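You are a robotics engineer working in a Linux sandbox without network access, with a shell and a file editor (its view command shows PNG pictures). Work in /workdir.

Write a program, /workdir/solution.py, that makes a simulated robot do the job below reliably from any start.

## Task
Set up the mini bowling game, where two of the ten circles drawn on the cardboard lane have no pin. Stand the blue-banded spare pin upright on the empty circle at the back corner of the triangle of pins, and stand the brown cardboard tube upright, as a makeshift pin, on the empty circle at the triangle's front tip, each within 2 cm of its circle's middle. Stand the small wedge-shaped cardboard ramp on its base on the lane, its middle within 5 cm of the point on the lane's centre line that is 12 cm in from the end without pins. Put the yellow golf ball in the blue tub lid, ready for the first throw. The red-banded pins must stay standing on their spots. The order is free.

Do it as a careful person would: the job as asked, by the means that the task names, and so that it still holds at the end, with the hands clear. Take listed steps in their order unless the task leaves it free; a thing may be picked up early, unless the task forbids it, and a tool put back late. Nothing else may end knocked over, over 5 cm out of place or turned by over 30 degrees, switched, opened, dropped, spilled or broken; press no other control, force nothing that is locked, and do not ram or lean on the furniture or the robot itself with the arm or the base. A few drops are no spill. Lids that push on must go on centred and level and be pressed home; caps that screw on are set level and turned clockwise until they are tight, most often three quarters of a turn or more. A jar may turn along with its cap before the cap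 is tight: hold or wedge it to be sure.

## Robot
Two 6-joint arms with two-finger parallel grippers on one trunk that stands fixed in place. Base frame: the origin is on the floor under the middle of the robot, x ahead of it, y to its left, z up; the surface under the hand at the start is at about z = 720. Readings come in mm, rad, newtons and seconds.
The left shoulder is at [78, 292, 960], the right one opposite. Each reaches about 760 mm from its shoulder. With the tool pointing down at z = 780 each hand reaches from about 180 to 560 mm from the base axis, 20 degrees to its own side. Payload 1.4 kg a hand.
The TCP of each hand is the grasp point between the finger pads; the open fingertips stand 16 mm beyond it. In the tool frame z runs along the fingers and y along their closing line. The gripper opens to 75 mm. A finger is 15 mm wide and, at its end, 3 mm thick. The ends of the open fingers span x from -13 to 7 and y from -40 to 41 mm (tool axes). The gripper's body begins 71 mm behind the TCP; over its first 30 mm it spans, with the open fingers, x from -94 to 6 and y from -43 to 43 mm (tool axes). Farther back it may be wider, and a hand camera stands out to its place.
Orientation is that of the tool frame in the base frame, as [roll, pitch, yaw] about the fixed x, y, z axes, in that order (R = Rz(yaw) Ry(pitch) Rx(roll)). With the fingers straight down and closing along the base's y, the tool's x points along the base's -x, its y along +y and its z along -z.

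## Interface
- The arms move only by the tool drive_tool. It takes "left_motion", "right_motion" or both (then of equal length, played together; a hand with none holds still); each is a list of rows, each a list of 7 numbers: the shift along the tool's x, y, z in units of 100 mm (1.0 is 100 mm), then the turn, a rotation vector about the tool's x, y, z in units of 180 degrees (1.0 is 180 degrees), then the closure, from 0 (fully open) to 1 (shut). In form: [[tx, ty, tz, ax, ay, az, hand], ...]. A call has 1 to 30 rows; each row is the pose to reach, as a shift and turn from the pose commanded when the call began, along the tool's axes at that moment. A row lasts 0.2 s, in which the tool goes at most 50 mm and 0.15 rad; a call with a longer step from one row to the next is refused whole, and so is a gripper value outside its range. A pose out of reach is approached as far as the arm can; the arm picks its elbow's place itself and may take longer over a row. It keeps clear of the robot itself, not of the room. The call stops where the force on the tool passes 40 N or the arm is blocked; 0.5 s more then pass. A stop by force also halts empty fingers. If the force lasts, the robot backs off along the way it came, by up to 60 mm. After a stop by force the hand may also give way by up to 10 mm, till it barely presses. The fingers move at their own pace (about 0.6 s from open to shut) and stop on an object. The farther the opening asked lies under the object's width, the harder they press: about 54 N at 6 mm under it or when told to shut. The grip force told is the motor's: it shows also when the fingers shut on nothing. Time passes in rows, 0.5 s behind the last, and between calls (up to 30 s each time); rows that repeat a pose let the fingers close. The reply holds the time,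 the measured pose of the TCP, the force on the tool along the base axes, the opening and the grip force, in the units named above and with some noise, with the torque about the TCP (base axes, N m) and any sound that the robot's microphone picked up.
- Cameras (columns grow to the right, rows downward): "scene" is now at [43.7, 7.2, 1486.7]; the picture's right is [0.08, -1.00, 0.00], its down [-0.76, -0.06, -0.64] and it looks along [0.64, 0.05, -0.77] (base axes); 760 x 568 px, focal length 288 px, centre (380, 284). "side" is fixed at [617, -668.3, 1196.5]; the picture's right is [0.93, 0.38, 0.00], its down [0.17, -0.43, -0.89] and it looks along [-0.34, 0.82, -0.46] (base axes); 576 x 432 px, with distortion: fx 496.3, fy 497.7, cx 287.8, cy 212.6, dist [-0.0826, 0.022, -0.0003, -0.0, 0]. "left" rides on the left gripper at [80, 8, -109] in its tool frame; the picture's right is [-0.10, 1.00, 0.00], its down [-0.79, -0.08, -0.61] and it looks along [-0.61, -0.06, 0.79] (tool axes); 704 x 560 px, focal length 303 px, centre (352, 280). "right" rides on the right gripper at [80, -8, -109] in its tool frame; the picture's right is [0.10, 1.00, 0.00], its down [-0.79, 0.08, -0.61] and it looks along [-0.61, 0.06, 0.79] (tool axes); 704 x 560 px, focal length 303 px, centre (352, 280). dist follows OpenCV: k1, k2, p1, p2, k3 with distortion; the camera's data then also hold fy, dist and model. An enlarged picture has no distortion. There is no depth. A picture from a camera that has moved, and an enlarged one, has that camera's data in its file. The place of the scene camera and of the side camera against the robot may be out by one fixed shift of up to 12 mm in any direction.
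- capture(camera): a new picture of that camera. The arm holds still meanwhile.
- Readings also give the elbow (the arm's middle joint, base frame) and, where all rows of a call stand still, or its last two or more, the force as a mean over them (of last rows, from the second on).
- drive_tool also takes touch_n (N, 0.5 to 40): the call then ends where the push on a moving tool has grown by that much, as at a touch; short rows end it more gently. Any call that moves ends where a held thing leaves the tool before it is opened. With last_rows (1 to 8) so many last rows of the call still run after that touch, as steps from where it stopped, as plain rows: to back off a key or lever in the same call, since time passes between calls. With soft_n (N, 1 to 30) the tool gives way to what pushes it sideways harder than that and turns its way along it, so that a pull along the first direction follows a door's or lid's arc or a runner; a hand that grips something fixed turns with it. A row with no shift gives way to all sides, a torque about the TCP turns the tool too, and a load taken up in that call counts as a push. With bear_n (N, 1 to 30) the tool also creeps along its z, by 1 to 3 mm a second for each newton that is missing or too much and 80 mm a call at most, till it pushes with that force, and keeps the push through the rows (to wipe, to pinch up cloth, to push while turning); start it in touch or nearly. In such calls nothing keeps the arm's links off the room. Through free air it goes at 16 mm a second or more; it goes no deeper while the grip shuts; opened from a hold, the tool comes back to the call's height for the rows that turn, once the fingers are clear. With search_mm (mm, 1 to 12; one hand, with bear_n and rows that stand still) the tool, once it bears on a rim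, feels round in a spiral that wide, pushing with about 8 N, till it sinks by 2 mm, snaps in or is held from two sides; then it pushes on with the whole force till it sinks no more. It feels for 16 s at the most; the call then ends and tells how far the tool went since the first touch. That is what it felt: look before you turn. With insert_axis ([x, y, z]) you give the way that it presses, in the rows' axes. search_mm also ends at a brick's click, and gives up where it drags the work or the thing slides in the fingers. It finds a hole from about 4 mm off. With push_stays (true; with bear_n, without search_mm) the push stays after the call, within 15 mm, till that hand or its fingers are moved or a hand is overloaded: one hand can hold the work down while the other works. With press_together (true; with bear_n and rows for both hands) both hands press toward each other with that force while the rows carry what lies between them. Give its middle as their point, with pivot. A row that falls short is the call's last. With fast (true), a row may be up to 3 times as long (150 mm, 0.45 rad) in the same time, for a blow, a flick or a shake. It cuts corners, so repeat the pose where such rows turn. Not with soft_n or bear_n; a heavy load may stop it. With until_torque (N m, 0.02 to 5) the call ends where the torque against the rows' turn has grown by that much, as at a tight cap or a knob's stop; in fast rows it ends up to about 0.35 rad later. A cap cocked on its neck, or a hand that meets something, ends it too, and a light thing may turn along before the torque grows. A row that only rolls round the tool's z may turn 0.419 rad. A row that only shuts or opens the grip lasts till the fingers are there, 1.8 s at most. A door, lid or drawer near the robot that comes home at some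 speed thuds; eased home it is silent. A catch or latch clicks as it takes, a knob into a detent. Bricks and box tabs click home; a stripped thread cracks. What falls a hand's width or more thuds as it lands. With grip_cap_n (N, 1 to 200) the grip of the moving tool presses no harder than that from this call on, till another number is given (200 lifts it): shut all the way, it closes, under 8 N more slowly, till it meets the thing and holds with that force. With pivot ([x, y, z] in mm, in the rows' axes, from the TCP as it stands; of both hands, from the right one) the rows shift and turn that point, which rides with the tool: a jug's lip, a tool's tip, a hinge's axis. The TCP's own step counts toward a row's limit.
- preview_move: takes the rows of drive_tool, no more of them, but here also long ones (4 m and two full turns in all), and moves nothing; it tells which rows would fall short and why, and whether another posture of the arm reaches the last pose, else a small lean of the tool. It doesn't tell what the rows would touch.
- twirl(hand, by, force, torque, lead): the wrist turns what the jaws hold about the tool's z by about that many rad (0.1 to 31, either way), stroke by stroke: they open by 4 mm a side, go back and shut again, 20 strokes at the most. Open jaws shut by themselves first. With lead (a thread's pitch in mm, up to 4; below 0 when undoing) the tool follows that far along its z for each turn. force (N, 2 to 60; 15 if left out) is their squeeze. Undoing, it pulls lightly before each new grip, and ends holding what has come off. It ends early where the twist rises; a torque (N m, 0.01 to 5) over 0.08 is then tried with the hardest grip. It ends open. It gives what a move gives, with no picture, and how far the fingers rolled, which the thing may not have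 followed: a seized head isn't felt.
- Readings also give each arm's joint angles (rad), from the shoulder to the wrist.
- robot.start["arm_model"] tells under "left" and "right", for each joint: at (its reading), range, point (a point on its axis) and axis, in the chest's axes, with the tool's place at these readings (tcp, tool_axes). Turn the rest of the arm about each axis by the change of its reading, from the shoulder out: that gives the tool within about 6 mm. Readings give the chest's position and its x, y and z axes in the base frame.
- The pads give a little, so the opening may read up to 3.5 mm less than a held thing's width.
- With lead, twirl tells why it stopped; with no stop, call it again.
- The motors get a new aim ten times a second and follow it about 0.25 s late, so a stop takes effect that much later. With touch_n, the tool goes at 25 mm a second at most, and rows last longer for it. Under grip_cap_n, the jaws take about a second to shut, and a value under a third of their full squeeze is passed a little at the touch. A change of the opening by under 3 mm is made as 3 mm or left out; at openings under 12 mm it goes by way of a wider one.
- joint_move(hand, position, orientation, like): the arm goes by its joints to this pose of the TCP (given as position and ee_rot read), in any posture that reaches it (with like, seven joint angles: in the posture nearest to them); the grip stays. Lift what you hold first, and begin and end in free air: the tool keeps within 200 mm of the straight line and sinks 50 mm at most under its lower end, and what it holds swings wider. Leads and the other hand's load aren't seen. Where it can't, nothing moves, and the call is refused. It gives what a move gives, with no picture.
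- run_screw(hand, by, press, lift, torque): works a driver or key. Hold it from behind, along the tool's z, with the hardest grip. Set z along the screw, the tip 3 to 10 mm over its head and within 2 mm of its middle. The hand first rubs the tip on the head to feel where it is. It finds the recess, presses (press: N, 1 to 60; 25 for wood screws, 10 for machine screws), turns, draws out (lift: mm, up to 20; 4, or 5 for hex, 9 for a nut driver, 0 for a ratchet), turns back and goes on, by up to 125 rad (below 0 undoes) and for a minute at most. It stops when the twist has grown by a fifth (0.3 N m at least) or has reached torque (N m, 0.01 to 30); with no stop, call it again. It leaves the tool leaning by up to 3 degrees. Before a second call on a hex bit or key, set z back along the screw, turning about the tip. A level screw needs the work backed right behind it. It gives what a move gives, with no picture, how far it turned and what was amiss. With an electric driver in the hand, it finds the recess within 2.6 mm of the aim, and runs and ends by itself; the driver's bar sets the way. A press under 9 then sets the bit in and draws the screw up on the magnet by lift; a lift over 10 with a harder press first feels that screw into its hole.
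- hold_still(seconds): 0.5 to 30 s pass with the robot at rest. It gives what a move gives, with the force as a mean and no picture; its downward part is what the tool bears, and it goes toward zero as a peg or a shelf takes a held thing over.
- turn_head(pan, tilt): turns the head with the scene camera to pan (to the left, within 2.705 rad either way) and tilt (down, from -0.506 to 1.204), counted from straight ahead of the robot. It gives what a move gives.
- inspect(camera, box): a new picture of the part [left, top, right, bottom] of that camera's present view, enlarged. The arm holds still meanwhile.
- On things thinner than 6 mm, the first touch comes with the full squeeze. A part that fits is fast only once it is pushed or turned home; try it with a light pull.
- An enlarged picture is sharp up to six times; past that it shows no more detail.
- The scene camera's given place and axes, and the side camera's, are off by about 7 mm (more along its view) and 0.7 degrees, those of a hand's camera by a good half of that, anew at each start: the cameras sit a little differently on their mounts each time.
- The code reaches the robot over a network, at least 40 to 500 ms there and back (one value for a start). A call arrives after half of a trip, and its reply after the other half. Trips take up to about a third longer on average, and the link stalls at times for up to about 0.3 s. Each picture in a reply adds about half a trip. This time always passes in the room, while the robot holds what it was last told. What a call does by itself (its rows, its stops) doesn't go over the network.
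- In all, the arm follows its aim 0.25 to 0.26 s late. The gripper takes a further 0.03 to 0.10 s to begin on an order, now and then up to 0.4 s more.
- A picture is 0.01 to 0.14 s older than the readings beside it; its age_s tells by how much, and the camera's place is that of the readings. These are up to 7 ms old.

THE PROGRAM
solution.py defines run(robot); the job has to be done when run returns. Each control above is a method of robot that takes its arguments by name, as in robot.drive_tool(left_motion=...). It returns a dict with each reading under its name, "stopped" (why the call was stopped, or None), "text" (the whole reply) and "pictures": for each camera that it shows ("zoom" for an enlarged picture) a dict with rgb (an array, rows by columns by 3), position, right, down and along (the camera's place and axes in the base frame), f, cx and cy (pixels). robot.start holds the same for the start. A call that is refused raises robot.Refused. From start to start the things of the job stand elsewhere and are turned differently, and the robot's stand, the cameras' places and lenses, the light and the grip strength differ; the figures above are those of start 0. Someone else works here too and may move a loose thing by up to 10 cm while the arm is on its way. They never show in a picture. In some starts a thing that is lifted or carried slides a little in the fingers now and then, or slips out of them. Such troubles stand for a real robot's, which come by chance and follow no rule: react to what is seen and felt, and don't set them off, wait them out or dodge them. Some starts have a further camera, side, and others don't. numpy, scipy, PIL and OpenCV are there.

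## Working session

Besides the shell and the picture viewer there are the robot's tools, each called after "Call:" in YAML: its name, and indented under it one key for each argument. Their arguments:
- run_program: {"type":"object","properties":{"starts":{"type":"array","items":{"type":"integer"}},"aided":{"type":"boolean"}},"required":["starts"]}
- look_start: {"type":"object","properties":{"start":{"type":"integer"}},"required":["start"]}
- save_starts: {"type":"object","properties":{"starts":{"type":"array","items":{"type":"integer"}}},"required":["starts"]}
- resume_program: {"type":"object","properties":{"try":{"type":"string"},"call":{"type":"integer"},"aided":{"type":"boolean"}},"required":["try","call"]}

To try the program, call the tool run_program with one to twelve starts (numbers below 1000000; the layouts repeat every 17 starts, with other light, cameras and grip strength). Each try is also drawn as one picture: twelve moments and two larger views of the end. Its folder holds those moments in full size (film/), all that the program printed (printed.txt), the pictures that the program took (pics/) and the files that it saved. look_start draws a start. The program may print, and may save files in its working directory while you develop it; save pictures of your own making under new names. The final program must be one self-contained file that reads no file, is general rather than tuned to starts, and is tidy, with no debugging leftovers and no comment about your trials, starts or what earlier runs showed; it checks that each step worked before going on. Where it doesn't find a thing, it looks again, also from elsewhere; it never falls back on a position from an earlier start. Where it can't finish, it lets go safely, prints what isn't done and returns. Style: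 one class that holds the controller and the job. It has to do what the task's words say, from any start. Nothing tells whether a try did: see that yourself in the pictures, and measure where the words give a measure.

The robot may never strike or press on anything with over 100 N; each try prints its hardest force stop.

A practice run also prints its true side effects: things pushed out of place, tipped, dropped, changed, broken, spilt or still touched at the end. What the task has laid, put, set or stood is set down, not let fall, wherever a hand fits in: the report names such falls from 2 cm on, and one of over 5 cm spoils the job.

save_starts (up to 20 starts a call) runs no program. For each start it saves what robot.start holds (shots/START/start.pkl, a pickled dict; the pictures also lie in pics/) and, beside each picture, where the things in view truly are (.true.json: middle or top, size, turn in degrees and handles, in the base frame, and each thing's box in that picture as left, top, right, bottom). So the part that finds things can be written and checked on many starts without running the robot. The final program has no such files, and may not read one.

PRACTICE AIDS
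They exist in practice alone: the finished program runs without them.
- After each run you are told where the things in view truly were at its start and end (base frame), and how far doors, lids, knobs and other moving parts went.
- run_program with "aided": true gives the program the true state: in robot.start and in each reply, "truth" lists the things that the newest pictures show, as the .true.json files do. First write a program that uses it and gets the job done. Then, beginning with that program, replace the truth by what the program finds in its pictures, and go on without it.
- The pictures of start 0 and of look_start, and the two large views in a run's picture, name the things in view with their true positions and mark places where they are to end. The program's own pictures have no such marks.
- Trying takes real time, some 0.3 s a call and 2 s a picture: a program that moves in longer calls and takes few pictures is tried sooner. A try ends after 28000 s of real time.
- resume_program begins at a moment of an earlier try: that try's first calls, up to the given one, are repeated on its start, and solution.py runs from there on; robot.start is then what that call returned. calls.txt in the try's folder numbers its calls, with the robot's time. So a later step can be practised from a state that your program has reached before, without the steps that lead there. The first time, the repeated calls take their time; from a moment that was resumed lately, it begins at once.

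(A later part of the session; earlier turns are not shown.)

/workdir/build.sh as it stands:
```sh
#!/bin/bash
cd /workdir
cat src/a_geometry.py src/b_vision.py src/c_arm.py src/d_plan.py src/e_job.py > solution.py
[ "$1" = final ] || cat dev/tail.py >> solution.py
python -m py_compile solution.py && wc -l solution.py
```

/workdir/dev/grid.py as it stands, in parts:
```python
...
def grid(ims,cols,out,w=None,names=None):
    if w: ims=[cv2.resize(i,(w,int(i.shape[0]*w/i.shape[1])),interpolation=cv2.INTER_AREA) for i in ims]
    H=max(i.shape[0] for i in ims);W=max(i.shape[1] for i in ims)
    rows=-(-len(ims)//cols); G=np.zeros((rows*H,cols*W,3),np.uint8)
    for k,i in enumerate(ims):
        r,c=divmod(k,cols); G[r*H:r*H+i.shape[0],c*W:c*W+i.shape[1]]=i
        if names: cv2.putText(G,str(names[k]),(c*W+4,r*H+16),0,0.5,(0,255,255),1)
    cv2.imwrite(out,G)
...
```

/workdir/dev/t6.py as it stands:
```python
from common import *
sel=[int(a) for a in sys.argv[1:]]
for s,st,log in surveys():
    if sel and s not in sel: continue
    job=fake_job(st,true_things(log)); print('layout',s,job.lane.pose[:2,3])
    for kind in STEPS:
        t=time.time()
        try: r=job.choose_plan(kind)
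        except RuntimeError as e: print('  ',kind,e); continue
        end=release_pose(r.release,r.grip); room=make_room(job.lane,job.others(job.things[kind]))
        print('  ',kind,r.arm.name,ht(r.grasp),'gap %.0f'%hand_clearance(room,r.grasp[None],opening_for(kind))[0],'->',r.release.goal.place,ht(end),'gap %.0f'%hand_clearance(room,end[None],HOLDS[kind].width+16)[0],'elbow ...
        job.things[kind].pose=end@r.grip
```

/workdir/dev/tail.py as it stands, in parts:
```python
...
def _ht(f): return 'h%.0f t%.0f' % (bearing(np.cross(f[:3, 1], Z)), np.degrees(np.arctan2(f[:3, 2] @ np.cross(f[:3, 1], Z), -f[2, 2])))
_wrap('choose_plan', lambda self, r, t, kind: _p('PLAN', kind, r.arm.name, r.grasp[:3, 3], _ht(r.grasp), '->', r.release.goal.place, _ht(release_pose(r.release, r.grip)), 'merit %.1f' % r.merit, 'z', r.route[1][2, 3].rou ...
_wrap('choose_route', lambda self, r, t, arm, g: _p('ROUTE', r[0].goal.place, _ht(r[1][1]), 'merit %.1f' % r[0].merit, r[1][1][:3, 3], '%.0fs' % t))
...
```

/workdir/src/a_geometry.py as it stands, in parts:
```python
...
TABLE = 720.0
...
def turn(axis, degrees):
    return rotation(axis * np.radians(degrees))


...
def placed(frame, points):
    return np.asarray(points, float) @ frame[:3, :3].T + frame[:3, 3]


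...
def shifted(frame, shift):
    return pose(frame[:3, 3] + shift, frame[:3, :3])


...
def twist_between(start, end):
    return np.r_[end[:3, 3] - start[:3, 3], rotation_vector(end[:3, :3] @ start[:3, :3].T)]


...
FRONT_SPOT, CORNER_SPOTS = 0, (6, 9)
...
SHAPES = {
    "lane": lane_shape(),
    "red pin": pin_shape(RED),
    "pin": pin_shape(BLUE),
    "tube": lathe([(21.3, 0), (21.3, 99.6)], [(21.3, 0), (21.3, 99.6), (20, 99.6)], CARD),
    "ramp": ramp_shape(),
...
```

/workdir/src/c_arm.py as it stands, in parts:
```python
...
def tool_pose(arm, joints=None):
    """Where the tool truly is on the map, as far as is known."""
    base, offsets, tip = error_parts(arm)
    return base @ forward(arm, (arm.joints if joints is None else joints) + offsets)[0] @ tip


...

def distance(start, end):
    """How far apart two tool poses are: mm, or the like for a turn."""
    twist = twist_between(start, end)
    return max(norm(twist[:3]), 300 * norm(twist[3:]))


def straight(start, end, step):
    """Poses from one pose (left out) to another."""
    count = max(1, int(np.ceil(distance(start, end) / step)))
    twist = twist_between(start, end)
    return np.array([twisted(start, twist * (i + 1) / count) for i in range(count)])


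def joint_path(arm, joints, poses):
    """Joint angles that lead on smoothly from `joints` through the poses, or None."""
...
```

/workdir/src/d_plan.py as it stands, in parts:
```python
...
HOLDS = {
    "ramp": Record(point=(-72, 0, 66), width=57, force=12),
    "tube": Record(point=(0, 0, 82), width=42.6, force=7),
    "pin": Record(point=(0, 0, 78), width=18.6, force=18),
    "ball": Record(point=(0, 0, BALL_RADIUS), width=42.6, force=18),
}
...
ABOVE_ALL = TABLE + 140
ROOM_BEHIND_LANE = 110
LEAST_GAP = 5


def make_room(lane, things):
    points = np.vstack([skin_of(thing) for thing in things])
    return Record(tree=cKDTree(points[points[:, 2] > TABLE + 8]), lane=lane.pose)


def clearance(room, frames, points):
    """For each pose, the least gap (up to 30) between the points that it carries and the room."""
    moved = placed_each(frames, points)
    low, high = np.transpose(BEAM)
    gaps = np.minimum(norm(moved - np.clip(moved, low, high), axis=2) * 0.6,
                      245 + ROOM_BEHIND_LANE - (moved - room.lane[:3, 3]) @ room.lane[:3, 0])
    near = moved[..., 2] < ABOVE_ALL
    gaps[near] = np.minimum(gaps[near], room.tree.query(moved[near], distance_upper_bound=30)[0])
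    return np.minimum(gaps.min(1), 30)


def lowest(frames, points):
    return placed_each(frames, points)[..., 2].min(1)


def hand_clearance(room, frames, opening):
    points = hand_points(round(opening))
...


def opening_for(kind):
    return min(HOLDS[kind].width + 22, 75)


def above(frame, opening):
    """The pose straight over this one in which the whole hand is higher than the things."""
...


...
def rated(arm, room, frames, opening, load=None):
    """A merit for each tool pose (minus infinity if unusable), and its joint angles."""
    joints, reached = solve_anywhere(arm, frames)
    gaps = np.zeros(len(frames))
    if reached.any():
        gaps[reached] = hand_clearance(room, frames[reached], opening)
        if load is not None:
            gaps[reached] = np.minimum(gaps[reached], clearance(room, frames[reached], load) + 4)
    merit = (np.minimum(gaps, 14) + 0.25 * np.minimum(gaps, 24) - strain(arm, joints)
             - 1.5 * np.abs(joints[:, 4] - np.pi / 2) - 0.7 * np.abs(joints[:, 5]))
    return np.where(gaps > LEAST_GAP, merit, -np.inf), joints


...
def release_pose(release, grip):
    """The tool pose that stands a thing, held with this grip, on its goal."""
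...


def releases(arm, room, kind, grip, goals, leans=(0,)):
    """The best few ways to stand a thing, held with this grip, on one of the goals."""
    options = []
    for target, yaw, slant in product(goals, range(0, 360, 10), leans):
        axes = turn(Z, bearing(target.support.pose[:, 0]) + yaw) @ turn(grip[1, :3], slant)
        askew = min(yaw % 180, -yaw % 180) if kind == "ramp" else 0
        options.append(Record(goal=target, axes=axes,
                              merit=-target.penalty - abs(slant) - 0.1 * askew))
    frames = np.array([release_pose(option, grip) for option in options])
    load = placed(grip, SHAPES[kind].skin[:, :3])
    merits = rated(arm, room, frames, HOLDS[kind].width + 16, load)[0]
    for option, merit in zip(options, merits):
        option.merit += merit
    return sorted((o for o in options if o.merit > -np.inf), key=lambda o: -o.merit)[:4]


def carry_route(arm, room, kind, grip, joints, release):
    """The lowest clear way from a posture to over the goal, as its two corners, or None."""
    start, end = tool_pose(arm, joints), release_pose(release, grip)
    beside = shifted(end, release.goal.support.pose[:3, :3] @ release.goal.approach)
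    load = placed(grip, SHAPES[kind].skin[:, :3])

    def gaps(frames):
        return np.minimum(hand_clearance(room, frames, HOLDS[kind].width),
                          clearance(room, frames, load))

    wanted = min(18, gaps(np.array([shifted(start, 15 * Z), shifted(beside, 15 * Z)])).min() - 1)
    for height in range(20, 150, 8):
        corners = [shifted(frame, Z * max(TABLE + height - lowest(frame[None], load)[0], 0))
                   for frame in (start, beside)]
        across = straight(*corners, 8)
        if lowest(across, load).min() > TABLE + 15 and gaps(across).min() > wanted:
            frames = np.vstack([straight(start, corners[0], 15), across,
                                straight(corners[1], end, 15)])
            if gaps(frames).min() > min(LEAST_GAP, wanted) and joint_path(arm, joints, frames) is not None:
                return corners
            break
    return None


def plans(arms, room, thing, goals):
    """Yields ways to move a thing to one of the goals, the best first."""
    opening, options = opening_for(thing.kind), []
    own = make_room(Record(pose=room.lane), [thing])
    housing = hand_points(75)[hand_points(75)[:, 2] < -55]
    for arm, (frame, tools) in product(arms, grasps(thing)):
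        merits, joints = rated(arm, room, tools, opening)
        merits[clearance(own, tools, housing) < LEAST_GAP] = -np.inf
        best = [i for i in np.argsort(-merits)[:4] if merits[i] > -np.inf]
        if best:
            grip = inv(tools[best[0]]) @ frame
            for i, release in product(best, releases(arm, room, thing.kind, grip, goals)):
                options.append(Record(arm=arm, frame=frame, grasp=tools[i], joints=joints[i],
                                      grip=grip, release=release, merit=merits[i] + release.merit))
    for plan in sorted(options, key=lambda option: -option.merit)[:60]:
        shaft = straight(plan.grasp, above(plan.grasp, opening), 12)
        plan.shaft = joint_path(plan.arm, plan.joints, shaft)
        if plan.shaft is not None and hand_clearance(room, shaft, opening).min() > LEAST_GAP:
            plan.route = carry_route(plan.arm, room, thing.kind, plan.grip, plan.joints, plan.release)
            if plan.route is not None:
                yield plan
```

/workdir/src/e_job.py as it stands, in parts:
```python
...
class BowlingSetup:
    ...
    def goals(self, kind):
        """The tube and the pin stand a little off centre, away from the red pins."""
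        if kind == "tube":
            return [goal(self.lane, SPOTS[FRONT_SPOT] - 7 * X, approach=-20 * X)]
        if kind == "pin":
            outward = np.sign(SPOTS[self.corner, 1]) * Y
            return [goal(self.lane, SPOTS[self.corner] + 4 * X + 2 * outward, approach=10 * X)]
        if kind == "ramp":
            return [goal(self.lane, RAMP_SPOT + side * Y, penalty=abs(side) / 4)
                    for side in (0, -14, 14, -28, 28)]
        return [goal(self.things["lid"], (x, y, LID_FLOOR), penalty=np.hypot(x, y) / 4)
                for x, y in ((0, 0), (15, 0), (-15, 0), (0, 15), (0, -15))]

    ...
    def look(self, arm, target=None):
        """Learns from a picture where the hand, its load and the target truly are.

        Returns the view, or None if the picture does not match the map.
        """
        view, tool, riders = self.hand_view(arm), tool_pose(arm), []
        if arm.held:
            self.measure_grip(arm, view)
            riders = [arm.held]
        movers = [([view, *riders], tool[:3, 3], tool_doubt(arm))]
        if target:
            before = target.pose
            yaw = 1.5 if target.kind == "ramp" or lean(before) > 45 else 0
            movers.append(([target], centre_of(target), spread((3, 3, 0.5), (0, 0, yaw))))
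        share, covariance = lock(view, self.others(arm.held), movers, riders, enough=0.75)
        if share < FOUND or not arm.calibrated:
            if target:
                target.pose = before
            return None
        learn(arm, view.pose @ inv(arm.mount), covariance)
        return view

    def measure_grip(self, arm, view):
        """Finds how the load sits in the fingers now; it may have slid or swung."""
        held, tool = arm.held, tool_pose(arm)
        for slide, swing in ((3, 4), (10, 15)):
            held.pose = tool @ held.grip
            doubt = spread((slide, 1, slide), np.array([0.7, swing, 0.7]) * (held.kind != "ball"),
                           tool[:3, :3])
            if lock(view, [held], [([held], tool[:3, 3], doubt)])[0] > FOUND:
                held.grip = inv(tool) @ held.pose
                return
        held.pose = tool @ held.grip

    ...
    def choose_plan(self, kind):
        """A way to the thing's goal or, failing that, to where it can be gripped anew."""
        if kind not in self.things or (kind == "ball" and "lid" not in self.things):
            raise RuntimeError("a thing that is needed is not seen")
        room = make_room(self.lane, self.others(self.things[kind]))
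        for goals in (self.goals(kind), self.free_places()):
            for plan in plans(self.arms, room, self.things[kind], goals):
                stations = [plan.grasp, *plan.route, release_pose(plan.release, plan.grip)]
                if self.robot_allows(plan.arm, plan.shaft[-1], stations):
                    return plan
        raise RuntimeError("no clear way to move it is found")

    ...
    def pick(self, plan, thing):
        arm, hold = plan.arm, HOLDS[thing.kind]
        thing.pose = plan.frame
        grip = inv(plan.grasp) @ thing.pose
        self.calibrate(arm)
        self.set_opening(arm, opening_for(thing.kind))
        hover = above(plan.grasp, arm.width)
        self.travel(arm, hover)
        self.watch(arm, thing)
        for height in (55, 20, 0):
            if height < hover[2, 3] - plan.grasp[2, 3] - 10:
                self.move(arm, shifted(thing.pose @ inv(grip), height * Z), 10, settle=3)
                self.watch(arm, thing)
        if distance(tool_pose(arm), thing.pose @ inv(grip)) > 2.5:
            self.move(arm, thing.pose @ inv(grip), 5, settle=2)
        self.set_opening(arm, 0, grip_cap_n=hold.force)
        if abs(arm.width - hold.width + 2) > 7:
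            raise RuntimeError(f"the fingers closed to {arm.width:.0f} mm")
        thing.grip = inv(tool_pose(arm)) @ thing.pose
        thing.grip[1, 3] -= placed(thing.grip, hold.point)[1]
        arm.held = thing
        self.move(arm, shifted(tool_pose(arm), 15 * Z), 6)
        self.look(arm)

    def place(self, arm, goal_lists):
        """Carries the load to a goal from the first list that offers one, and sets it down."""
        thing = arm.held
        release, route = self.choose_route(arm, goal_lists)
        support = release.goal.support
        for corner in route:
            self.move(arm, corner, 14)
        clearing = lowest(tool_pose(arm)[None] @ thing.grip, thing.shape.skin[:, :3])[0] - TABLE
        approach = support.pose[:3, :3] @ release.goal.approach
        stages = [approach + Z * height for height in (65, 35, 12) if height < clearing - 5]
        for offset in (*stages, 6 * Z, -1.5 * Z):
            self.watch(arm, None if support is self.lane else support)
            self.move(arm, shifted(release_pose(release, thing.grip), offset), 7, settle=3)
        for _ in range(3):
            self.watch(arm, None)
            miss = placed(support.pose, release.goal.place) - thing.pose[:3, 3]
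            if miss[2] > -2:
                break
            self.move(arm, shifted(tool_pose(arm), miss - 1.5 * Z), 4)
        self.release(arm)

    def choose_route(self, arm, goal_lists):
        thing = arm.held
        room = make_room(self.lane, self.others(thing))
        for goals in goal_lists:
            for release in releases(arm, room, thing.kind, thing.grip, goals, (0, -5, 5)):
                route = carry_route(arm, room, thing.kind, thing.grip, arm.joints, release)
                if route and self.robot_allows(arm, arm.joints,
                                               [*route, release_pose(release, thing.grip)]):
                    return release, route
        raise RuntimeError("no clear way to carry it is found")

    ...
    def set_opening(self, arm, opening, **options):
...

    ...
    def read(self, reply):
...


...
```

```bash
cd /workdir; wc -l src/*; python - <<'E'
s=open('src/d_plan.py').read()
s=s.replace('point=(0, 0, 82)','point=(0, 0, 88)')
s=s.replace("LEAST_GAP = 5\n","LEAST_GAP = 5\nRELEASE = 13\n")
s=s.replace("HOLDS[kind].width + 16, load)[0]","HOLDS[kind].width + RELEASE, load_points(kind, grip))[0]").replace("    load = placed(grip, SHAPES[kind].skin[:, :3])\n    merits","    merits")
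s=s.replace("    load = placed(grip, SHAPES[kind].skin[:, :3])\n","    load = load_points(kind, grip)\n")
s=s.replace('''def opening_for(kind):''','''def load_points(kind, grip):
    """Points on a held thing, in the tool frame."""
    shape = SHAPES[kind]
    return placed(grip, shape.edges[:, :3] if kind == "ramp" else shape.skin[:, :3])


def opening_for(kind):''')
old=s[s.index("    wanted = min(18"):s.index("def plans(")]
s=s.replace(old,'''    best = None
    for height in range(20, 150, 8):
        if best and best.merit > 18 - 0.2 * height:
            break
        corners = [shifted(frame, Z * max(TABLE + height - lowest(frame[None], load)[0], 0))
                   for frame in (start, beside)]
        across = straight(*corners, 10)
        gap = min(gaps(across).min(), lowest(across, load).min() - TABLE, 18)
        if gap > LEAST_GAP + 3 and (best is None or gap - 0.2 * height > best.merit):
            frames = np.vstack([straight(start, corners[0], 15), across, straight(corners[1], end, 15)])
            if gaps(frames).min() > 3 and joint_path(arm, joints, frames) is not None:
                best = Record(corners=corners, merit=gap - 0.2 * height)
    return best


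''')
s=s.replace('''"""The lowest clear way from a posture to over the goal, as its two corners, or None."""''','''"""A low and clear way from a posture to over the goal: its two corners and merit, or None."""''')
old=s[s.index("    for plan in sorted(options"):]
s=s.replace(old,'''    options.sort(key=lambda option: -option.merit)
    for first in range(0, min(len(options), 64), 8):
        batch = [plan for plan in options[first:first + 8] if has_route(room, thing.kind, plan)]
        yield from sorted(batch, key=lambda plan: -plan.merit - plan.route.merit)


def has_route(room, kind, plan):
    """Adds to a plan the hand's way down to the grasp and the way to the goal, if they are clear."""
    shaft = straight(plan.grasp, above(plan.grasp, 75), 12)
    plan.shaft = joint_path(plan.arm, plan.joints, shaft)
    if plan.shaft is None or hand_clearance(room, shaft, opening_for(kind)).min() < LEAST_GAP:
        return False
    plan.route = carry_route(plan.arm, room, kind, plan.grip, plan.joints, plan.release)
    return plan.route is not None


''')
s=s.replace('''    gaps = np.minimum(norm(moved - np.clip(moved, low, high), axis=2) * 0.6,
                      245 + ROOM_BEHIND_LANE - (moved - room.lane[:3, 3]) @ room.lane[:3, 0])
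    near = moved[..., 2] < ABOVE_ALL
    gaps[near] = np.minimum(gaps[near], room.tree.query(moved[near], distance_upper_bound=30)[0])
    return np.minimum(gaps.min(1), 30)''','''    gaps = 245 + ROOM_BEHIND_LANE - (moved - room.lane[:3, 3]) @ room.lane[:3, 0]
    near = moved[..., 0] < high[0] + 40
    gaps[near] = np.minimum(gaps[near], 0.6 * norm(moved[near] - np.clip(moved[near], low, high), axis=1))
    near = moved[..., 2] < ABOVE_ALL - 10
    gaps[near] = np.minimum(gaps[near], room.tree.query(moved[near], distance_upper_bound=24)[0])
    return np.minimum(gaps.min(1), 24)''').replace("(up to 30)","(up to 24)").replace("0.25 * np.minimum(gaps, 24)","0.25 * gaps")
s=s.replace("cKDTree(points[points[:, 2] > TABLE + 8])","cKDTree(points[points[:, 2] > TABLE + 8], balanced_tree=False)")
open('src/d_plan.py','w').write(s)
s=open('src/e_job.py').read()
s=s.replace("*plan.route,","*plan.route.corners,").replace("[*route, release_pose","[*route.corners, release_pose").replace("for corner in route:","for corner in route.corners:")
s=s.replace("SPOTS[FRONT_SPOT] - 7 * X","SPOTS[FRONT_SPOT] - 8 * X")
s=s.replace('''        if arm.held:
            arm.held.pose, arm.held = tool_pose(arm) @ arm.held.grip, None
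        self.set_opening(arm, min(arm.width + 18, 75))''','''        width = arm.width
        if arm.held:
            width = HOLDS[arm.held.kind].width
            arm.held.pose, arm.held = tool_pose(arm) @ arm.held.grip, None
        self.set_opening(arm, min(width + RELEASE, 75))''')
s=s.replace("hover = above(plan.grasp, arm.width)","hover = above(plan.grasp, 75)")
open('src/e_job.py','w').write(s)
s=open('dev/tail.py').read()
s=s.replace("r.route[1]","r.route.corners[1]").replace("r[1][1]","r[1].corners[1]")
open('dev/tail.py','w').write(s)
E
cd dev; sed -i 's/r.route\[1\]/r.route.corners[1]/; s/width+16/width+RELEASE/' t6.py; python t6.py 5 13 3 > a.txt & python t6.py 9 15 1 > b.txt; wait; cat a.txt b.txt
```

```text
  342 src/a_geometry.py
  326 src/b_vision.py
  165 src/c_arm.py
  155 src/d_plan.py
  444 src/e_job.py
 1432 total
layout 13 [663. 170.]
   ramp left h-94 t38 gap 20 -> [-125.    0.    3.] h-60 t38 gap 22 elbow 0.82 merit 31.7 lift 65 13s
   tube left h-10 t38 gap 24 -> [52.  0.  3.] h-10 t38 gap 11 elbow 1.04 merit 33.8 lift 81 8s
   pin left h0 t44 gap 24 -> [181.   69.5   3. ] h-0 t44 gap 20 elbow 1.73 merit 38.6 lift 81 5s
   ball left h-20 t0 gap 22 -> [0. 0. 3.] h-50 t0 gap 22 elbow 1.23 merit 39.0 lift 33 11s
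layout 3 [563. 120.]
   ramp right h-76 t-35 gap 24 -> [-125.    0.    3.] h-90 t-35 gap 24 elbow 0.97 merit 35.9 lift 73 10s
   tube left h-30 t25 gap 24 -> [52.  0.  3.] h-80 t25 gap 22 elbow 0.96 merit 37.2 lift 81 9s
   pin left h-10 t15 gap 24 -> [181.   69.5   3. ] h-30 t15 gap 20 elbow 1.59 merit 38.3 lift 81 6s
   ball right h-20 t-35 gap 23 -> [0. 0. 3.] h50 t-35 gap 12 elbow 1.38 merit 33.2 lift 33 11s
layout 5 [563. 120.]
   ramp right h82 t44 gap 24 -> [-125.    0.    3.] h90 t44 gap 24 elbow 0.94 merit 36.4 lift 73 10s
   tube left h-30 t25 gap 24 -> [52.  0.  3.] h-80 t25 gap 22 elbow 0.96 merit 37.3 lift 81 8s
   pin left h-10 t25 gap 24 -> [181.   69.5   3. ] h-20 t25 gap 20 elbow 1.83 merit 38.5 lift 81 6s
   ball right h-10 t-35 gap 20 -> [0. 0. 3.] h40 t-35 gap 12 elbow 1.64 merit 32.8 lift 33 8s
layout 1 [613. 120.]
   ramp left h-86 t38 gap 24 -> [-125.    0.    3.] h-70 t38 gap 24 elbow 0.97 merit 35.3 lift 65 9s
   tube left h-30 t38 gap 24 -> [52.  0.  3.] h-70 t38 gap 15 elbow 0.83 merit 34.7 lift 81 10s
   pin left h-10 t25 gap 24 -> [181.   69.5   3. ] h-20 t25 gap 20 elbow 1.55 merit 38.6 lift 81 8s
   ball right h50 t0 gap 22 -> [0. 0. 3.] h30 t0 gap 22 elbow 1.95 merit 39.0 lift 33 10s
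layout 15 [563. 120.]
   ramp right h-89 t-35 gap 24 -> [-125.    0.    3.] h-90 t-35 gap 24 elbow 0.97 merit 36.1 lift 65 10s
   tube left h-50 t25 gap 24 -> [52.  0.  3.] h-80 t25 gap 22 elbow 0.96 merit 37.0 lift 81 7s
   pin left h-20 t15 gap 24 -> [181.   69.5   3. ] h-30 t15 gap 20 elbow 1.59 merit 38.1 lift 81 6s
   ball left h-50 t-22 gap 13 -> [0. 0. 3.] h20 t-22 gap 18 elbow 1.04 merit 33.8 lift 33 10s
layout 9 [563. 170.]
   ramp right h108 t38 gap 24 -> [-125.    0.    3.] h80 t38 gap 24 elbow 1.06 merit 35.4 lift 65 10s
   tube left h-20 t0 gap 24 -> [52.  0.  3.] h100 t0 gap 20 elbow 0.92 merit 37.4 lift 73 12s
   pin left h0 t0 gap 24 -> [181.   69.5   3. ] h10 t0 gap 16 elbow 1.14 merit 37.9 lift 81 6s
   ball left h-40 t-35 gap 24 -> [0. 0. 3.] h-0 t-35 gap 12 elbow 0.99 merit 33.9 lift 33 8s
```

```bash
cd /workdir; python - <<'E'
s=open('src/d_plan.py').read()
s=s.replace('''                options.append(Record(arm=arm, frame=frame, grasp=tools[i], joints=joints[i],
                                      grip=grip, release=release, merit=merits[i] + release.merit))''','''                swing = norm(twist_between(tools[i], release_pose(release, grip))[3:])
                options.append(Record(arm=arm, frame=frame, grasp=tools[i], joints=joints[i], grip=grip,
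                                      release=release, merit=merits[i] + release.merit - swing))''')
s=s.replace('''def releases(arm, room, kind, grip, goals, leans=(0,)):''','''def releases(arm, room, kind, grip, goals, leans=(0,), count=4):''').replace("key=lambda o: -o.merit)[:4]","key=lambda o: -o.merit)[:count]")
open('src/d_plan.py','w').write(s)
s=open('src/e_job.py').read()
s=s.replace('''            for release in releases(arm, room, thing.kind, thing.grip, goals, (0, -5, 5)):
''','''            options = releases(arm, room, thing.kind, thing.grip, goals, (0, -5, 5), 12)
            for release in sorted(options, key=lambda option: swing(
                    tool_pose(arm), release_pose(option, thing.grip)) - option.merit):
''')
open('src/e_job.py','w').write(s)
s=open('src/d_plan.py').read()
s=s.replace('''                swing = norm(twist_between(tools[i], release_pose(release, grip))[3:])
                options.append(Record(arm=arm, frame=frame, grasp=tools[i], joints=joints[i], grip=grip,
                                      release=release, merit=merits[i] + release.merit - swing))''','''                merit = merits[i] + release.merit - swing(tools[i], release_pose(release, grip))
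                options.append(Record(arm=arm, frame=frame, grasp=tools[i], joints=joints[i],
                                      grip=grip, release=release, merit=merit))''')
open('src/d_plan.py','w').write(s)
s=open('src/c_arm.py').read()
s=s.replace('''def distance(start, end):
    """How far apart two tool poses are: mm, or the like for a turn."""
    twist = twist_between(start, end)
    return max(norm(twist[:3]), 300 * norm(twist[3:]))''','''def swing(start, end):
    return norm(twist_between(start, end)[3:])


def distance(start, end):
    """How far apart two tool poses are: mm, or the like for a turn."""
    return max(norm(end[:3, 3] - start[:3, 3]), 300 * swing(start, end))''')
open('src/c_arm.py','w').write(s)
s=open('src/e_job.py').read()
s=s.replace("for slide, swing in ((3, 4), (10, 15)):","for slide, tip in ((3, 4), (10, 15)):").replace("[0.7, swing, 0.7]","[0.7, tip, 0.7]")
open('src/e_job.py','w').write(s)
E
./build.sh
```

```text
1526 solution.py
```

Call:
run_program:
  starts: [0]

```text
start 0: the program ran to its end; ended at 407 s after 214 calls; force stops 0; side effects: none; picture: runs/006_start0/film.png
truly, at the start (base frame, mm): blue-banded spare pin middle [392.0, 268.0, 762.0], turned 108.0 degrees; left corner spot top [545.0, 297.0, 723.0], turned 90.0 degrees; cardboard tube middle [400.0, 176.0, 770.0], turned 13.0 degrees; front pin spot top [613.0, 180.0, 723.0], turned 90.0 degrees; small trial ramp middle [430.0, -80.0, 770.0], turned 90.0 degrees; head of the lane top [613.0, -13.0, 723.0], turned 90.0 degrees; golf ball middle [293.0, 181.0, 741.0], turned 108.0 degrees; blue tub lid top [325.0, -93.0, 724.0], turned 1.0 degrees; tub lid middle [325.0, -93.0, 729.0], turned 1.0 degrees; golf ball middle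 [320.0, -250.0, 741.0], turned 90.0 degrees; bowling pin middle [568.0, 258.0, 766.0], turned -70.0 degrees; bowling pin middle [590.0, 219.0, 766.0], turned 170.0 degrees; tapered cardboard offcut middle [591.0, -164.0, 722.0], turned 170.0 degrees; bowling pin middle [590.0, 297.0, 766.0], turned 50.0 degrees; bowling pin middle [613.0, 258.0, 766.0], turned -110.0 degrees; bowling lane middle [613.0, 120.0, 772.0], turned 90.0 degrees
truly, at the end (base frame, mm): blue-banded spare pin middle [546.0, 302.0, 766.0], turned 107.0 degrees; left corner spot top [545.0, 297.0, 723.0], turned 90.0 degrees; cardboard tube middle [613.0, 172.0, 773.0], turned 13.0 degrees; front pin spot top [613.0, 180.0, 723.0], turned 90.0 degrees; small trial ramp middle [615.0, -3.0, 774.0], turned 70.0 degrees; head of the lane top [613.0, -13.0, 723.0], turned 90.0 degrees; golf ball middle [293.0, 181.0, 741.0], turned 108.0 degrees; blue tub lid top [325.0, -93.0, 724.0], turned 1.0 degrees; golf ball middle [320.0, -250.0, 741.0], turned 90.0 degrees; tub lid middle [325.0, -93.0, 729.0], turned 1.0 degrees; bowling pin middle [590.0, 219.0, 766.0], turned 170.0 degrees; bowling pin middle [568.0, 258.0, 766.0], turned -70.0 degrees; bowling lane middle [613.0, 120.0, 772.0], turned 90.0 degrees; bowling pin middle [613.0, 258.0, 766.0], turned -110.0 degrees; bowling pin middle [635.0, 219.0, 766.0], turned 130.0 degrees; bowling pin middle [590.0, 297.0, 766.0], turned 50.0 degrees
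While standing the tube on the front circle: the pin seems to have moved
Giving up: a pose is out of reach
Not done: standing the spare pin on the corner circle.
Not done: putting the yellow ball in the lid.
```

```bash
cd /workdir; grep -v "^  follow" runs/006_start0/trace.txt | cut -c1-260; ls runs/006_start0 | head -70 | tr '\n' ' '
```

```text
find_all 1 missing [] red 0.81 fallen 0 lane [615.4 129.  720. ] y90 l0 0.90; ramp [432.  -70.4 719.8] y90 l0 0.95; tube [402.3 185.6 720.7] y0 l0 1.00; lid [329.3 -83.4 719.3] y0 l0 0.72; ball [296.  190.9 719.9] y-0 l0 1.00; pin [393.6 276.7 720.8] y0 l0 0.9
PLAN ramp right [ 431.9 -146.6  786.3] h90 t38 -> [-125.    0.    3.] h70 t38 merit 34.5 z 855.0 21s
look 2 right ok share 0.81 at [ 379.3 -110.9  948.4] corr [-0.9  6.2 -1.8] [ 1.7  0.9 -6.1] lane:0.93/1553 ramp:0.86/1239 tube:0.94/430 lid:0.62/741 ball:1.00/177 pin:0.09/290 3.9s
opening right 75 -> 75.1
look 3 right ok share 0.85 at [ 430.4 -146.7  875.5] corr [-0.6  0.1  2. ] [ 1.7 -0.9 -0.3] lane:0.92/2222 ramp:0.89/1000 tube:0.95/277 lid:0.75/744 ball:0.87/70 | dtarget [ 0.4 -1.1 -0.2] 2.6s
look 4 right ok share 0.87 at [ 432.8 -148.6  841.2] corr [ 1.1 -1.   0. ] [ 0.2 -0.1 -0.3] lane:0.92/1973 ramp:0.89/1113 tube:0.92/275 lid:0.68/658 ball:1.00/50 | dtarget [ 0.4 -0.  -0. ] 2.2s
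look 5 right ok share 0.92 at [ 433.6 -148.9  807.6] corr [ 0.6 -1.4  0.5] [-0.1 -0.1  0. ] lane:0.94/1697 ramp:0.97/843 tube:1.00/274 lid:0.77/657 ball:0.73/50 | dtarget [ 0.1 -1.1 -0.3] 2.3s
look 6 right ok share 0.92 at [ 433.6 -148.4  786.4] corr [-0.1 -0.2 -0.8] [-0.   0.2  0. ] lane:0.96/1412 ramp:0.98/703 tube:1.00/220 lid:0.73/630 | dtarget [-0.4  0.1 -0.1] 2.1s
opening right 0 -> 56.3
look 7 right ok share 0.88 at [ 435.2 -147.8  798.8] corr [0.1 0.9 0.6] [ 0.1 -0.1  0.1] lane:0.93/1639 ramp:0.97/593 tube:0.99/218 lid:0.72/670 | held [435.  -71.  731.6] lean 1.0 dgrip [ 0.  -0.   0.7] [ 0.1 -0.9 -0.2] 1.9s
ROUTE [-125.    0.    3.] h70 t37 merit 16.2 [589.2 -67.  856.4] 4s
look 8 right ok share 0.84 at [588.2 -67.1 859.7] corr [-0.5 -0.2  0.7] [-0.5  0.6 -0. ] lane:0.86/1699 ramp:0.93/583 tube:0.98/429 ball:0.72/120 pin:0.37/162 | held [613.6   4.6 791.5] lean 0.8 dgrip [-0.8 -0.1 -0. ] [-0.  -0.3  0.1] 2.4s
look 9 right ok share 0.85 at [589.3 -65.5 861.1] corr [-0.3  0.3 -0.3] [ 0.   0.1 -0. ] lane:0.86/1670 ramp:0.95/581 tube:0.98/429 ball:0.66/116 pin:0.45/163 | held [615.5   6.5 792.7] lean 0.4 dgrip [-0.5 -0.1  0.4] [-0.   0.5  0. ] 2.1s
look 10 right ok share 0.80 at [587.  -67.  820.7] corr [-1.4  2.1 -0.4] [0.1 0.1 0.3] lane:0.81/1954 ramp:0.90/582 tube:0.92/440 ball:0.63/97 pin:0.35/152 | held [613.1   5.7 751.8] lean 0.3 dgrip [0.2 0.2 0.8] [-0.   0.1 -0. ] 2.4s
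look 11 right ok share 0.85 at [588.6 -67.9 802. ] corr [ 0.2  0.1 -0. ] [-0.  -0.1 -0. ] lane:0.92/2066 ramp:0.91/577 tube:0.94/447 ball:0.51/81 pin:0.36/152 | held [614.7   3.4 731.4] lean 1.2 dgrip [ 0.3 -0.1  0.4] [-0.   1.3 -0. ] 2.4s
look 12 right ok share 0.87 at [586.6 -69.5 794.7] corr [-0.2 -0.  -0.4] [-0.   0.   0.1] lane:0.93/2110 ramp:0.92/570 tube:1.00/449 ball:0.63/80 pin:0.30/147 | held [613.2   3.  725.3] lean 0.3 dgrip [-0.1  0.   0.1] [ 0.1  0.3 -0. ] 2.3s
look 13 right ok share 0.87 at [589.6 -68.4 792.6] corr [ 0.1 -0.3  0.6] [-0.  -0.  -0.1] lane:0.92/2059 ramp:0.90/569 tube:1.00/451 ball:0.41/68 pin:0.54/154 | held [616.9   4.  723.3] lean 0.4 dgrip [ 0.1 -0.  -0. ] [ 0.1  0.3 -0. ] 2.5s
opening right 70 -> 70.4
opening right 75 -> 75.1
find_all 14 missing [] red 0.80 fallen 0 lane [615.4 129.  720. ] y90 l0 0.89; ramp [616.2   5.8 724.3] y70 l0 0.92; tube [402.  185.5 720.9] y0 l0 0.99; lid [326.  -83.2 720.2] y0 l0 0.86; ball [296.1 190.9 719.8] y-0 l0 1.00; pin [393.3 276.7 720.8] y0 l0 0.
PLAN tube left [398.4 187.  809.4] h-20 t38 -> [52.  0.  3.] h-10 t38 merit 33.6 z 893.0 8s
look 15 left ok share 0.84 at [385.  126.8 950.6] corr [1.7 7.6 0.3] [ 0.7 -1.5  2.9] lane:0.90/2404 ramp:0.92/867 tube:0.96/606 lid:0.75/705 pin:0.53/703 white ball:0.99/152 4.2s
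opening left 64.6 -> 65.0
look 16 left ok share 0.88 at [395.3 187.3 876.8] corr [-0.5 -0.6  1.9] [-0.2  0.5 -0.3] lane:0.89/2572 ramp:0.87/677 tube:1.00/845 lid:0.95/307 pin:0.95/220 | dtarget [-0.7 -0.1 -0.1] 2.2s
look 17 left ok share 0.83 at [398.  188.4 863.6] corr [ 0.1  0.9 -0.1] [0.  0.1 0.1] lane:0.88/2490 ramp:0.86/590 tube:1.00/839 lid:0.93/260 pin:0.00/299 | dtarget [-0.1 -0.2 -0.1] 2.3s
opening left 75 -> 75.1
find_all 18 missing [] red 0.82 fallen 0 lane [615.4 129.  720. ] y90 l0 0.89; ramp [615.8   6.  724.9] y70 l0 0.92; tube [402.  185.5 720.9] y0 l0 1.00; lid [325.8 -83.1 721. ] y0 l0 0.85; ball [296.1 190.9 719.7] y-0 l0 1.00; pin [393.1 276.6 720.8] y0 l1 0.
PLAN tube left [398.2 186.2 809.4] h-10 t38 -> [52.  0.  3.] h-10 t38 merit 33.6 z 893.0 9s
opening left 64.6 -> 65.0
look 19 left ok share 0.86 at [396.8 185.7 872.4] corr [ 0.8 -0.1  1.2] [-0.4 -0.2 -0. ] lane:0.90/2606 ramp:0.83/878 tube:1.00/825 pin:0.72/414 | dtarget [-0.6 -0.4 -0. ] 2.1s
look 20 left ok share 0.86 at [397.8 185.8 864. ] corr [-0.   0.1 -0.2] [0.  0.1 0. ] lane:0.91/2559 ramp:0.84/828 tube:1.00/816 pin:0.69/434 | dtarget [-0.  0. -0.] 2.5s
look 21 left ok share 0.86 at [397.8 186.3 829.3] corr [1. 0. 1.] [-0.  0. -0.] lane:0.90/2123 ramp:0.76/517 tube:1.00/906 pin:0.72/786 | dtarget [ 0.3  0.1 -0.1] 2.1s
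look 22 left ok share 0.88 at [396.7 185.6 809.3] corr [-0.6  0.2 -0.7] [ 0.1  0.2 -0. ] lane:0.91/2039 ramp:0.83/255 tube:1.00/921 pin:0.70/869 | dtarget [-0.  -0.1 -0. ] 2.1s
opening left 0 -> 42.7
look 23 left ok share 0.83 at [400.7 183.9 826. ] corr [ 0.5 -0.3  0.3] [-0.2 -0.1 -0. ] lane:0.88/1904 ramp:0.73/563 tube:0.99/695 pin:0.79/735 | held [405.1 182.5 737.4] lean 0.3 dgrip [-0.1 -0.2  0.2] [-0.   0.5  0. ] 2.6s
ROUTE [52.  0.  3.] h-10 t39 merit 13.9 [610.6 162.1 892.6] 3s
look 24 left ok share 0.92 at [609.6 159.7 890.9] corr [-1.5 -3.3 -2.3] [ 0.1  0.1 -0.1] lane:0.90/1312 ramp:0.99/1541 tube:0.99/694 | held [614.1 158.5 802.3] lean 0.2 dgrip [ 0.  -0.2 -0. ] [-0.1  0.2  0.1] 2.0s
look 25 left ok share 0.92 at [610.  161.3 877.4] corr [-0.1 -0.3 -0.3] [ 0.   0.1 -0.1] lane:0.91/1354 ramp:0.99/1530 tube:1.00/690 | held [614.1 160.1 788.8] lean 0.4 dgrip [-0.  0.  0.] [ 0. -0. -0.] 2.3s
look 26 left ok share 0.90 at [611.  161.8 848. ] corr [0.8 0.4 0.9] [-0.1  0.   0.1] lane:0.92/1233 ramp:0.98/1478 tube:0.99/694 | held [616.  160.2 759.5] lean 0.4 dgrip [ 0.1  0.1 -0.1] [ 0.  -0.1 -0. ] 2.3s
look 27 left ok share 0.90 at [609.3 163.6 821. ] corr [-0.4  1.1 -1.2] [0.  0.3 0.2] lane:0.97/943 ramp:0.97/1438 tube:0.99/690 | held [612.6 162.8 732.3] lean 1.0 dgrip [-0.  -0.   0.2] [-0.   0.2 -0. ] 2.5s
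look 28 left ok share 0.88 at [610.6 181.5 815.8] corr [-0.2 -1.9 -0.3] [ 0.1  0.1 -0.2] lane:0.93/885 ramp:0.98/1334 tube:0.99/702 | held [615.2 180.8 727.2] lean 0.3 dgrip [-0.  0.  0.] [ 0. -0. -0.] 2.7s
look 29 left ok share 0.79 at [611.4 181.4 812.5] corr [1.2 1.2 0.7] [-0.1 -0.1  0.1] lane:0.99/865 ramp:0.95/1323 tube:1.00/678 | held [615.6 179.7 723.9] lean 0.5 dgrip [-0.1 -0.   0. ] [ 0.   0.3 -0.1] 2.5s
opening left 55.6 -> 55.6
opening left 75 -> 74.5
find_all 30 missing [] red 0.80 fallen 0 lane [615.4 129.  720. ] y90 l0 0.89; ramp [615.4   6.  725.3] y70 l0 0.91; tube [614.1 181.  723.9] y0 l1 1.00; lid [325.6 -83.1 721.4] y0 l0 0.86; ball [295.9 191.  719.4] y-0 l0 1.00; pin [392.9 276.4 720.8] y0 l1 0.
PLAN pin left [389.9 276.9 798.8] h0 t44 -> [181.   69.5   3. ] h-0 t45 merit 38.7 z 882.0 11s
opening left 40.6 -> 40.7
look 31 left ok share 0.86 at [388.2 280.9 874.3] corr [-0.3  2.8  1.2] [-0.3 -0.6 -0.1] lane:0.93/2147 ramp:0.81/1132 tube:1.00/211 pin:0.80/694 | dtarget [-0.9  1.5 -0. ] 2.3s
look 32 left ok share 0.88 at [389.8 276.8 852.9] corr [-0.1 -0.7 -0.3] [-0.1  0.1 -0.2] lane:0.93/2097 ramp:0.90/1127 tube:1.00/91 pin:0.80/821 | dtarget [-0.2  0.3  0. ] 2.8s
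look 33 left ok share 0.85 at [391.2 278.  819.8] corr [-0.   1.  -0.8] [ 0.1 -0.   0.2] lane:0.90/1848 ramp:0.81/1051 tube:1.00/36 pin:0.81/824 | dtarget [-1.2 -0.2 -0.1] 2.4s
look 34 left ok share 0.83 at [388.8 277.5 799.4] corr [ 0.5 -1.7  0.4] [ 0.1 -0.1 -0.2] lane:0.95/1620 ramp:0.63/888 pin:0.81/795 | dtarget [-0.5 -0.  -0.3] 2.4s
opening left 0 -> 17.1
look 35 left ok share 0.83 at [390.2 277.3 813.9] corr [ 0.1  1.  -0.5] [ 0.1 -0.1  0.2] lane:0.94/1813 ramp:0.61/1022 tube:1.00/103 pin:0.83/671 | held [395.2 277.1 735.4] lean 1.7 dgrip [-0.   0.1  0.5] [-0.1 -2.3  0.1] 2.2s
ROUTE [181.   69.5   3. ] h-0 t43 merit 18.6 [543.5 320.  882.7] 4s
look 36 left ok share 0.87 at [541.7 317.6 881.1] corr [-0.8 -2.4  1. ] [ 0.   0.2 -0.1] lane:0.95/1815 ramp:0.89/733 tube:0.99/537 pin:0.73/661 | held [542.4 318.3 802.6] lean 1.4 dgrip [ 0.   0.  -0.3] [-0.1  1.   0.1] 3.2s
look 37 left ok share 0.88 at [544.  320.5 864.8] corr [ 0.3  2.  -0.4] [-0.   0.   0.3] lane:0.94/1809 ramp:0.87/686 tube:0.98/530 pin:0.64/655 | held [547.8 320.6 786.3] lean 1.0 dgrip [ 0.1 -0.1  0. ] [ 0.  -0.9 -0. ] 3.0s
look 38 left ok share 0.87 at [544.  319.3 837. ] corr [-0.3  0.  -0.5] [-0.1  0.1  0. ] lane:0.91/1766 ramp:0.85/688 tube:1.00/518 pin:0.61/619 | held [546.1 319.4 758.4] lean 0.3 dgrip [0. 0. 0.] [0. 0. 0.] 3.3s
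look 39 left ok share 0.85 at [544.1 318.4 813.9] corr [ 0.2 -2.9  0.5] [-0.   0.  -0.3] lane:0.90/1747 ramp:0.79/681 tube:0.95/461 pin:0.55/488 | held [546.5 318.5 735.4] lean 0.1 dgrip [0. 0. 0.] [0. 0. 0.] 3.2s
look 40 left ok share 0.87 at [543.3 313.  807.5] corr [ 0.1  2.9 -0.3] [0.  0.  0.2] lane:0.89/1754 ramp:0.82/668 tube:0.99/472 pin:0.24/286 | held [545.8 313.  729. ] lean 0.0 dgrip [0. 0. 0.] [0. 0. 0.] 3.9s
look 41 left ok share 0.87 at [544.6 311.1 802.2] corr [0.5 0.6 0.9] [-0.  -0.1  0.1] lane:0.90/1740 ramp:0.84/626 tube:0.98/470 pin:0.88/150 | held [547.3 311.2 723.7] lean 0.2 dgrip [0. 0. 0.] [0. 0. 0.] 3.7s
opening left 31.6 -> 32.0
opening left 75 -> 75.1
find_all 42 missing ['pin'] red 0.78 fallen 0 lane [615.4 129.  720. ] y90 l0 0.89; ramp [615.2   6.  725.5] y70 l0 0.91; tube [613.9 181.  723.9] y0 l1 1.00; lid [325.5 -83.2 721.7] y0 l0 0.87; ball [296.  191.  719.2] y-0 l0 1.00; white ball [ 320.6 -240.   
find_all 43 missing ['pin'] red 0.77 fallen 0 lane [615.4 129.  720. ] y90 l0 0.90; ramp [615.2   6.  725.5] y70 l0 0.90; tube [613.9 181.  723.9] y0 l1 0.97; lid [325.5 -83.2 721.7] y0 l0 0.87; ball [296.  191.  719.2] y-0 l0 1.00; white ball [ 320.6 -240.   
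find_all 44 missing ['pin'] red 0.76 fallen 0 lane [615.4 129.  720. ] y90 l0 0.89; ramp [615.2   6.  725.5] y70 l0 0.91; tube [613.9 181.  723.9] y0 l1 0.98; lid [325.5 -83.2 721.7] y0 l0 0.84; ball [296.  191.  719.2] y-0 l0 1.00; white ball [ 320.6 -240.   
look 45 left ok share 0.86 at [379.3 119.4 950.3] corr [-2.6  0.4 -0.2] [-0.1 -0.2 -0.4] lane:0.90/2154 ramp:0.90/963 tube:1.00/105 lid:0.75/659 white ball:1.00/152 2.3s
find_all 46 missing ['pin'] red 0.77 fallen 0 lane [615.4 129.  720. ] y90 l0 0.90; ramp [615.2   6.  725.5] y70 l0 0.90; tube [613.9 181.  723.9] y0 l1 1.00; lid [325.5 -83.2 721.7] y0 l0 0.75; ball [296.  191.  719.2] y-0 l0 0.00; white ball [ 320.6 -240.   
real time 537.510095834732
calls.txt film film.png log.pkl o001_survey.jpg o002_right.jpg o003_right.jpg o004_right.jpg o005_right.jpg o006_right.jpg o007_right.jpg o008_right.jpg o009_right.jpg o010_right.jpg o011_right.jpg o012_right.jpg o013_right.jpg o014_survey.jpg o015_left.jpg o016_left.jpg o017_left.jpg o018_survey.jpg o019_left.jpg o020_left.jpg o021_left.jpg o022_left.jpg o023_left.jpg o024_left.jpg o025_left.jpg o026_left.jpg o027_left.jpg o028_left.jpg o029_left.jpg o030_survey.jpg o031_left.jpg o032_left.jpg o033_left.jpg o034_left.jpg o035_left.jpg o036_left.jpg o037_left.jpg o038_left.jpg o039_left.jpg o040_left.jpg o041_left.jpg o042_survey.jpg o043_survey.jpg o044_survey.jpg o045_left.jpg o046_survey.jpg pics printed.txt solution.py trace.txt 
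```

```bash
cd /workdir/runs/006_start0; python - <<'E'
import cv2,sys
sys.path.insert(0,'/workdir/dev'); from grid import grid
a=cv2.imread('o042_survey.jpg'); print(a.shape)
ims=[cv2.resize(a[60:480,150:680],(704,560))]+[cv2.imread(f) for f in ('o017_left.jpg','o040_left.jpg','o029_left.jpg','o013_right.jpg','o035_left.jpg')]
grid(ims,3,'/workdir/dev/t.png',620)
E
```

```text
(912, 1474, 3)
```

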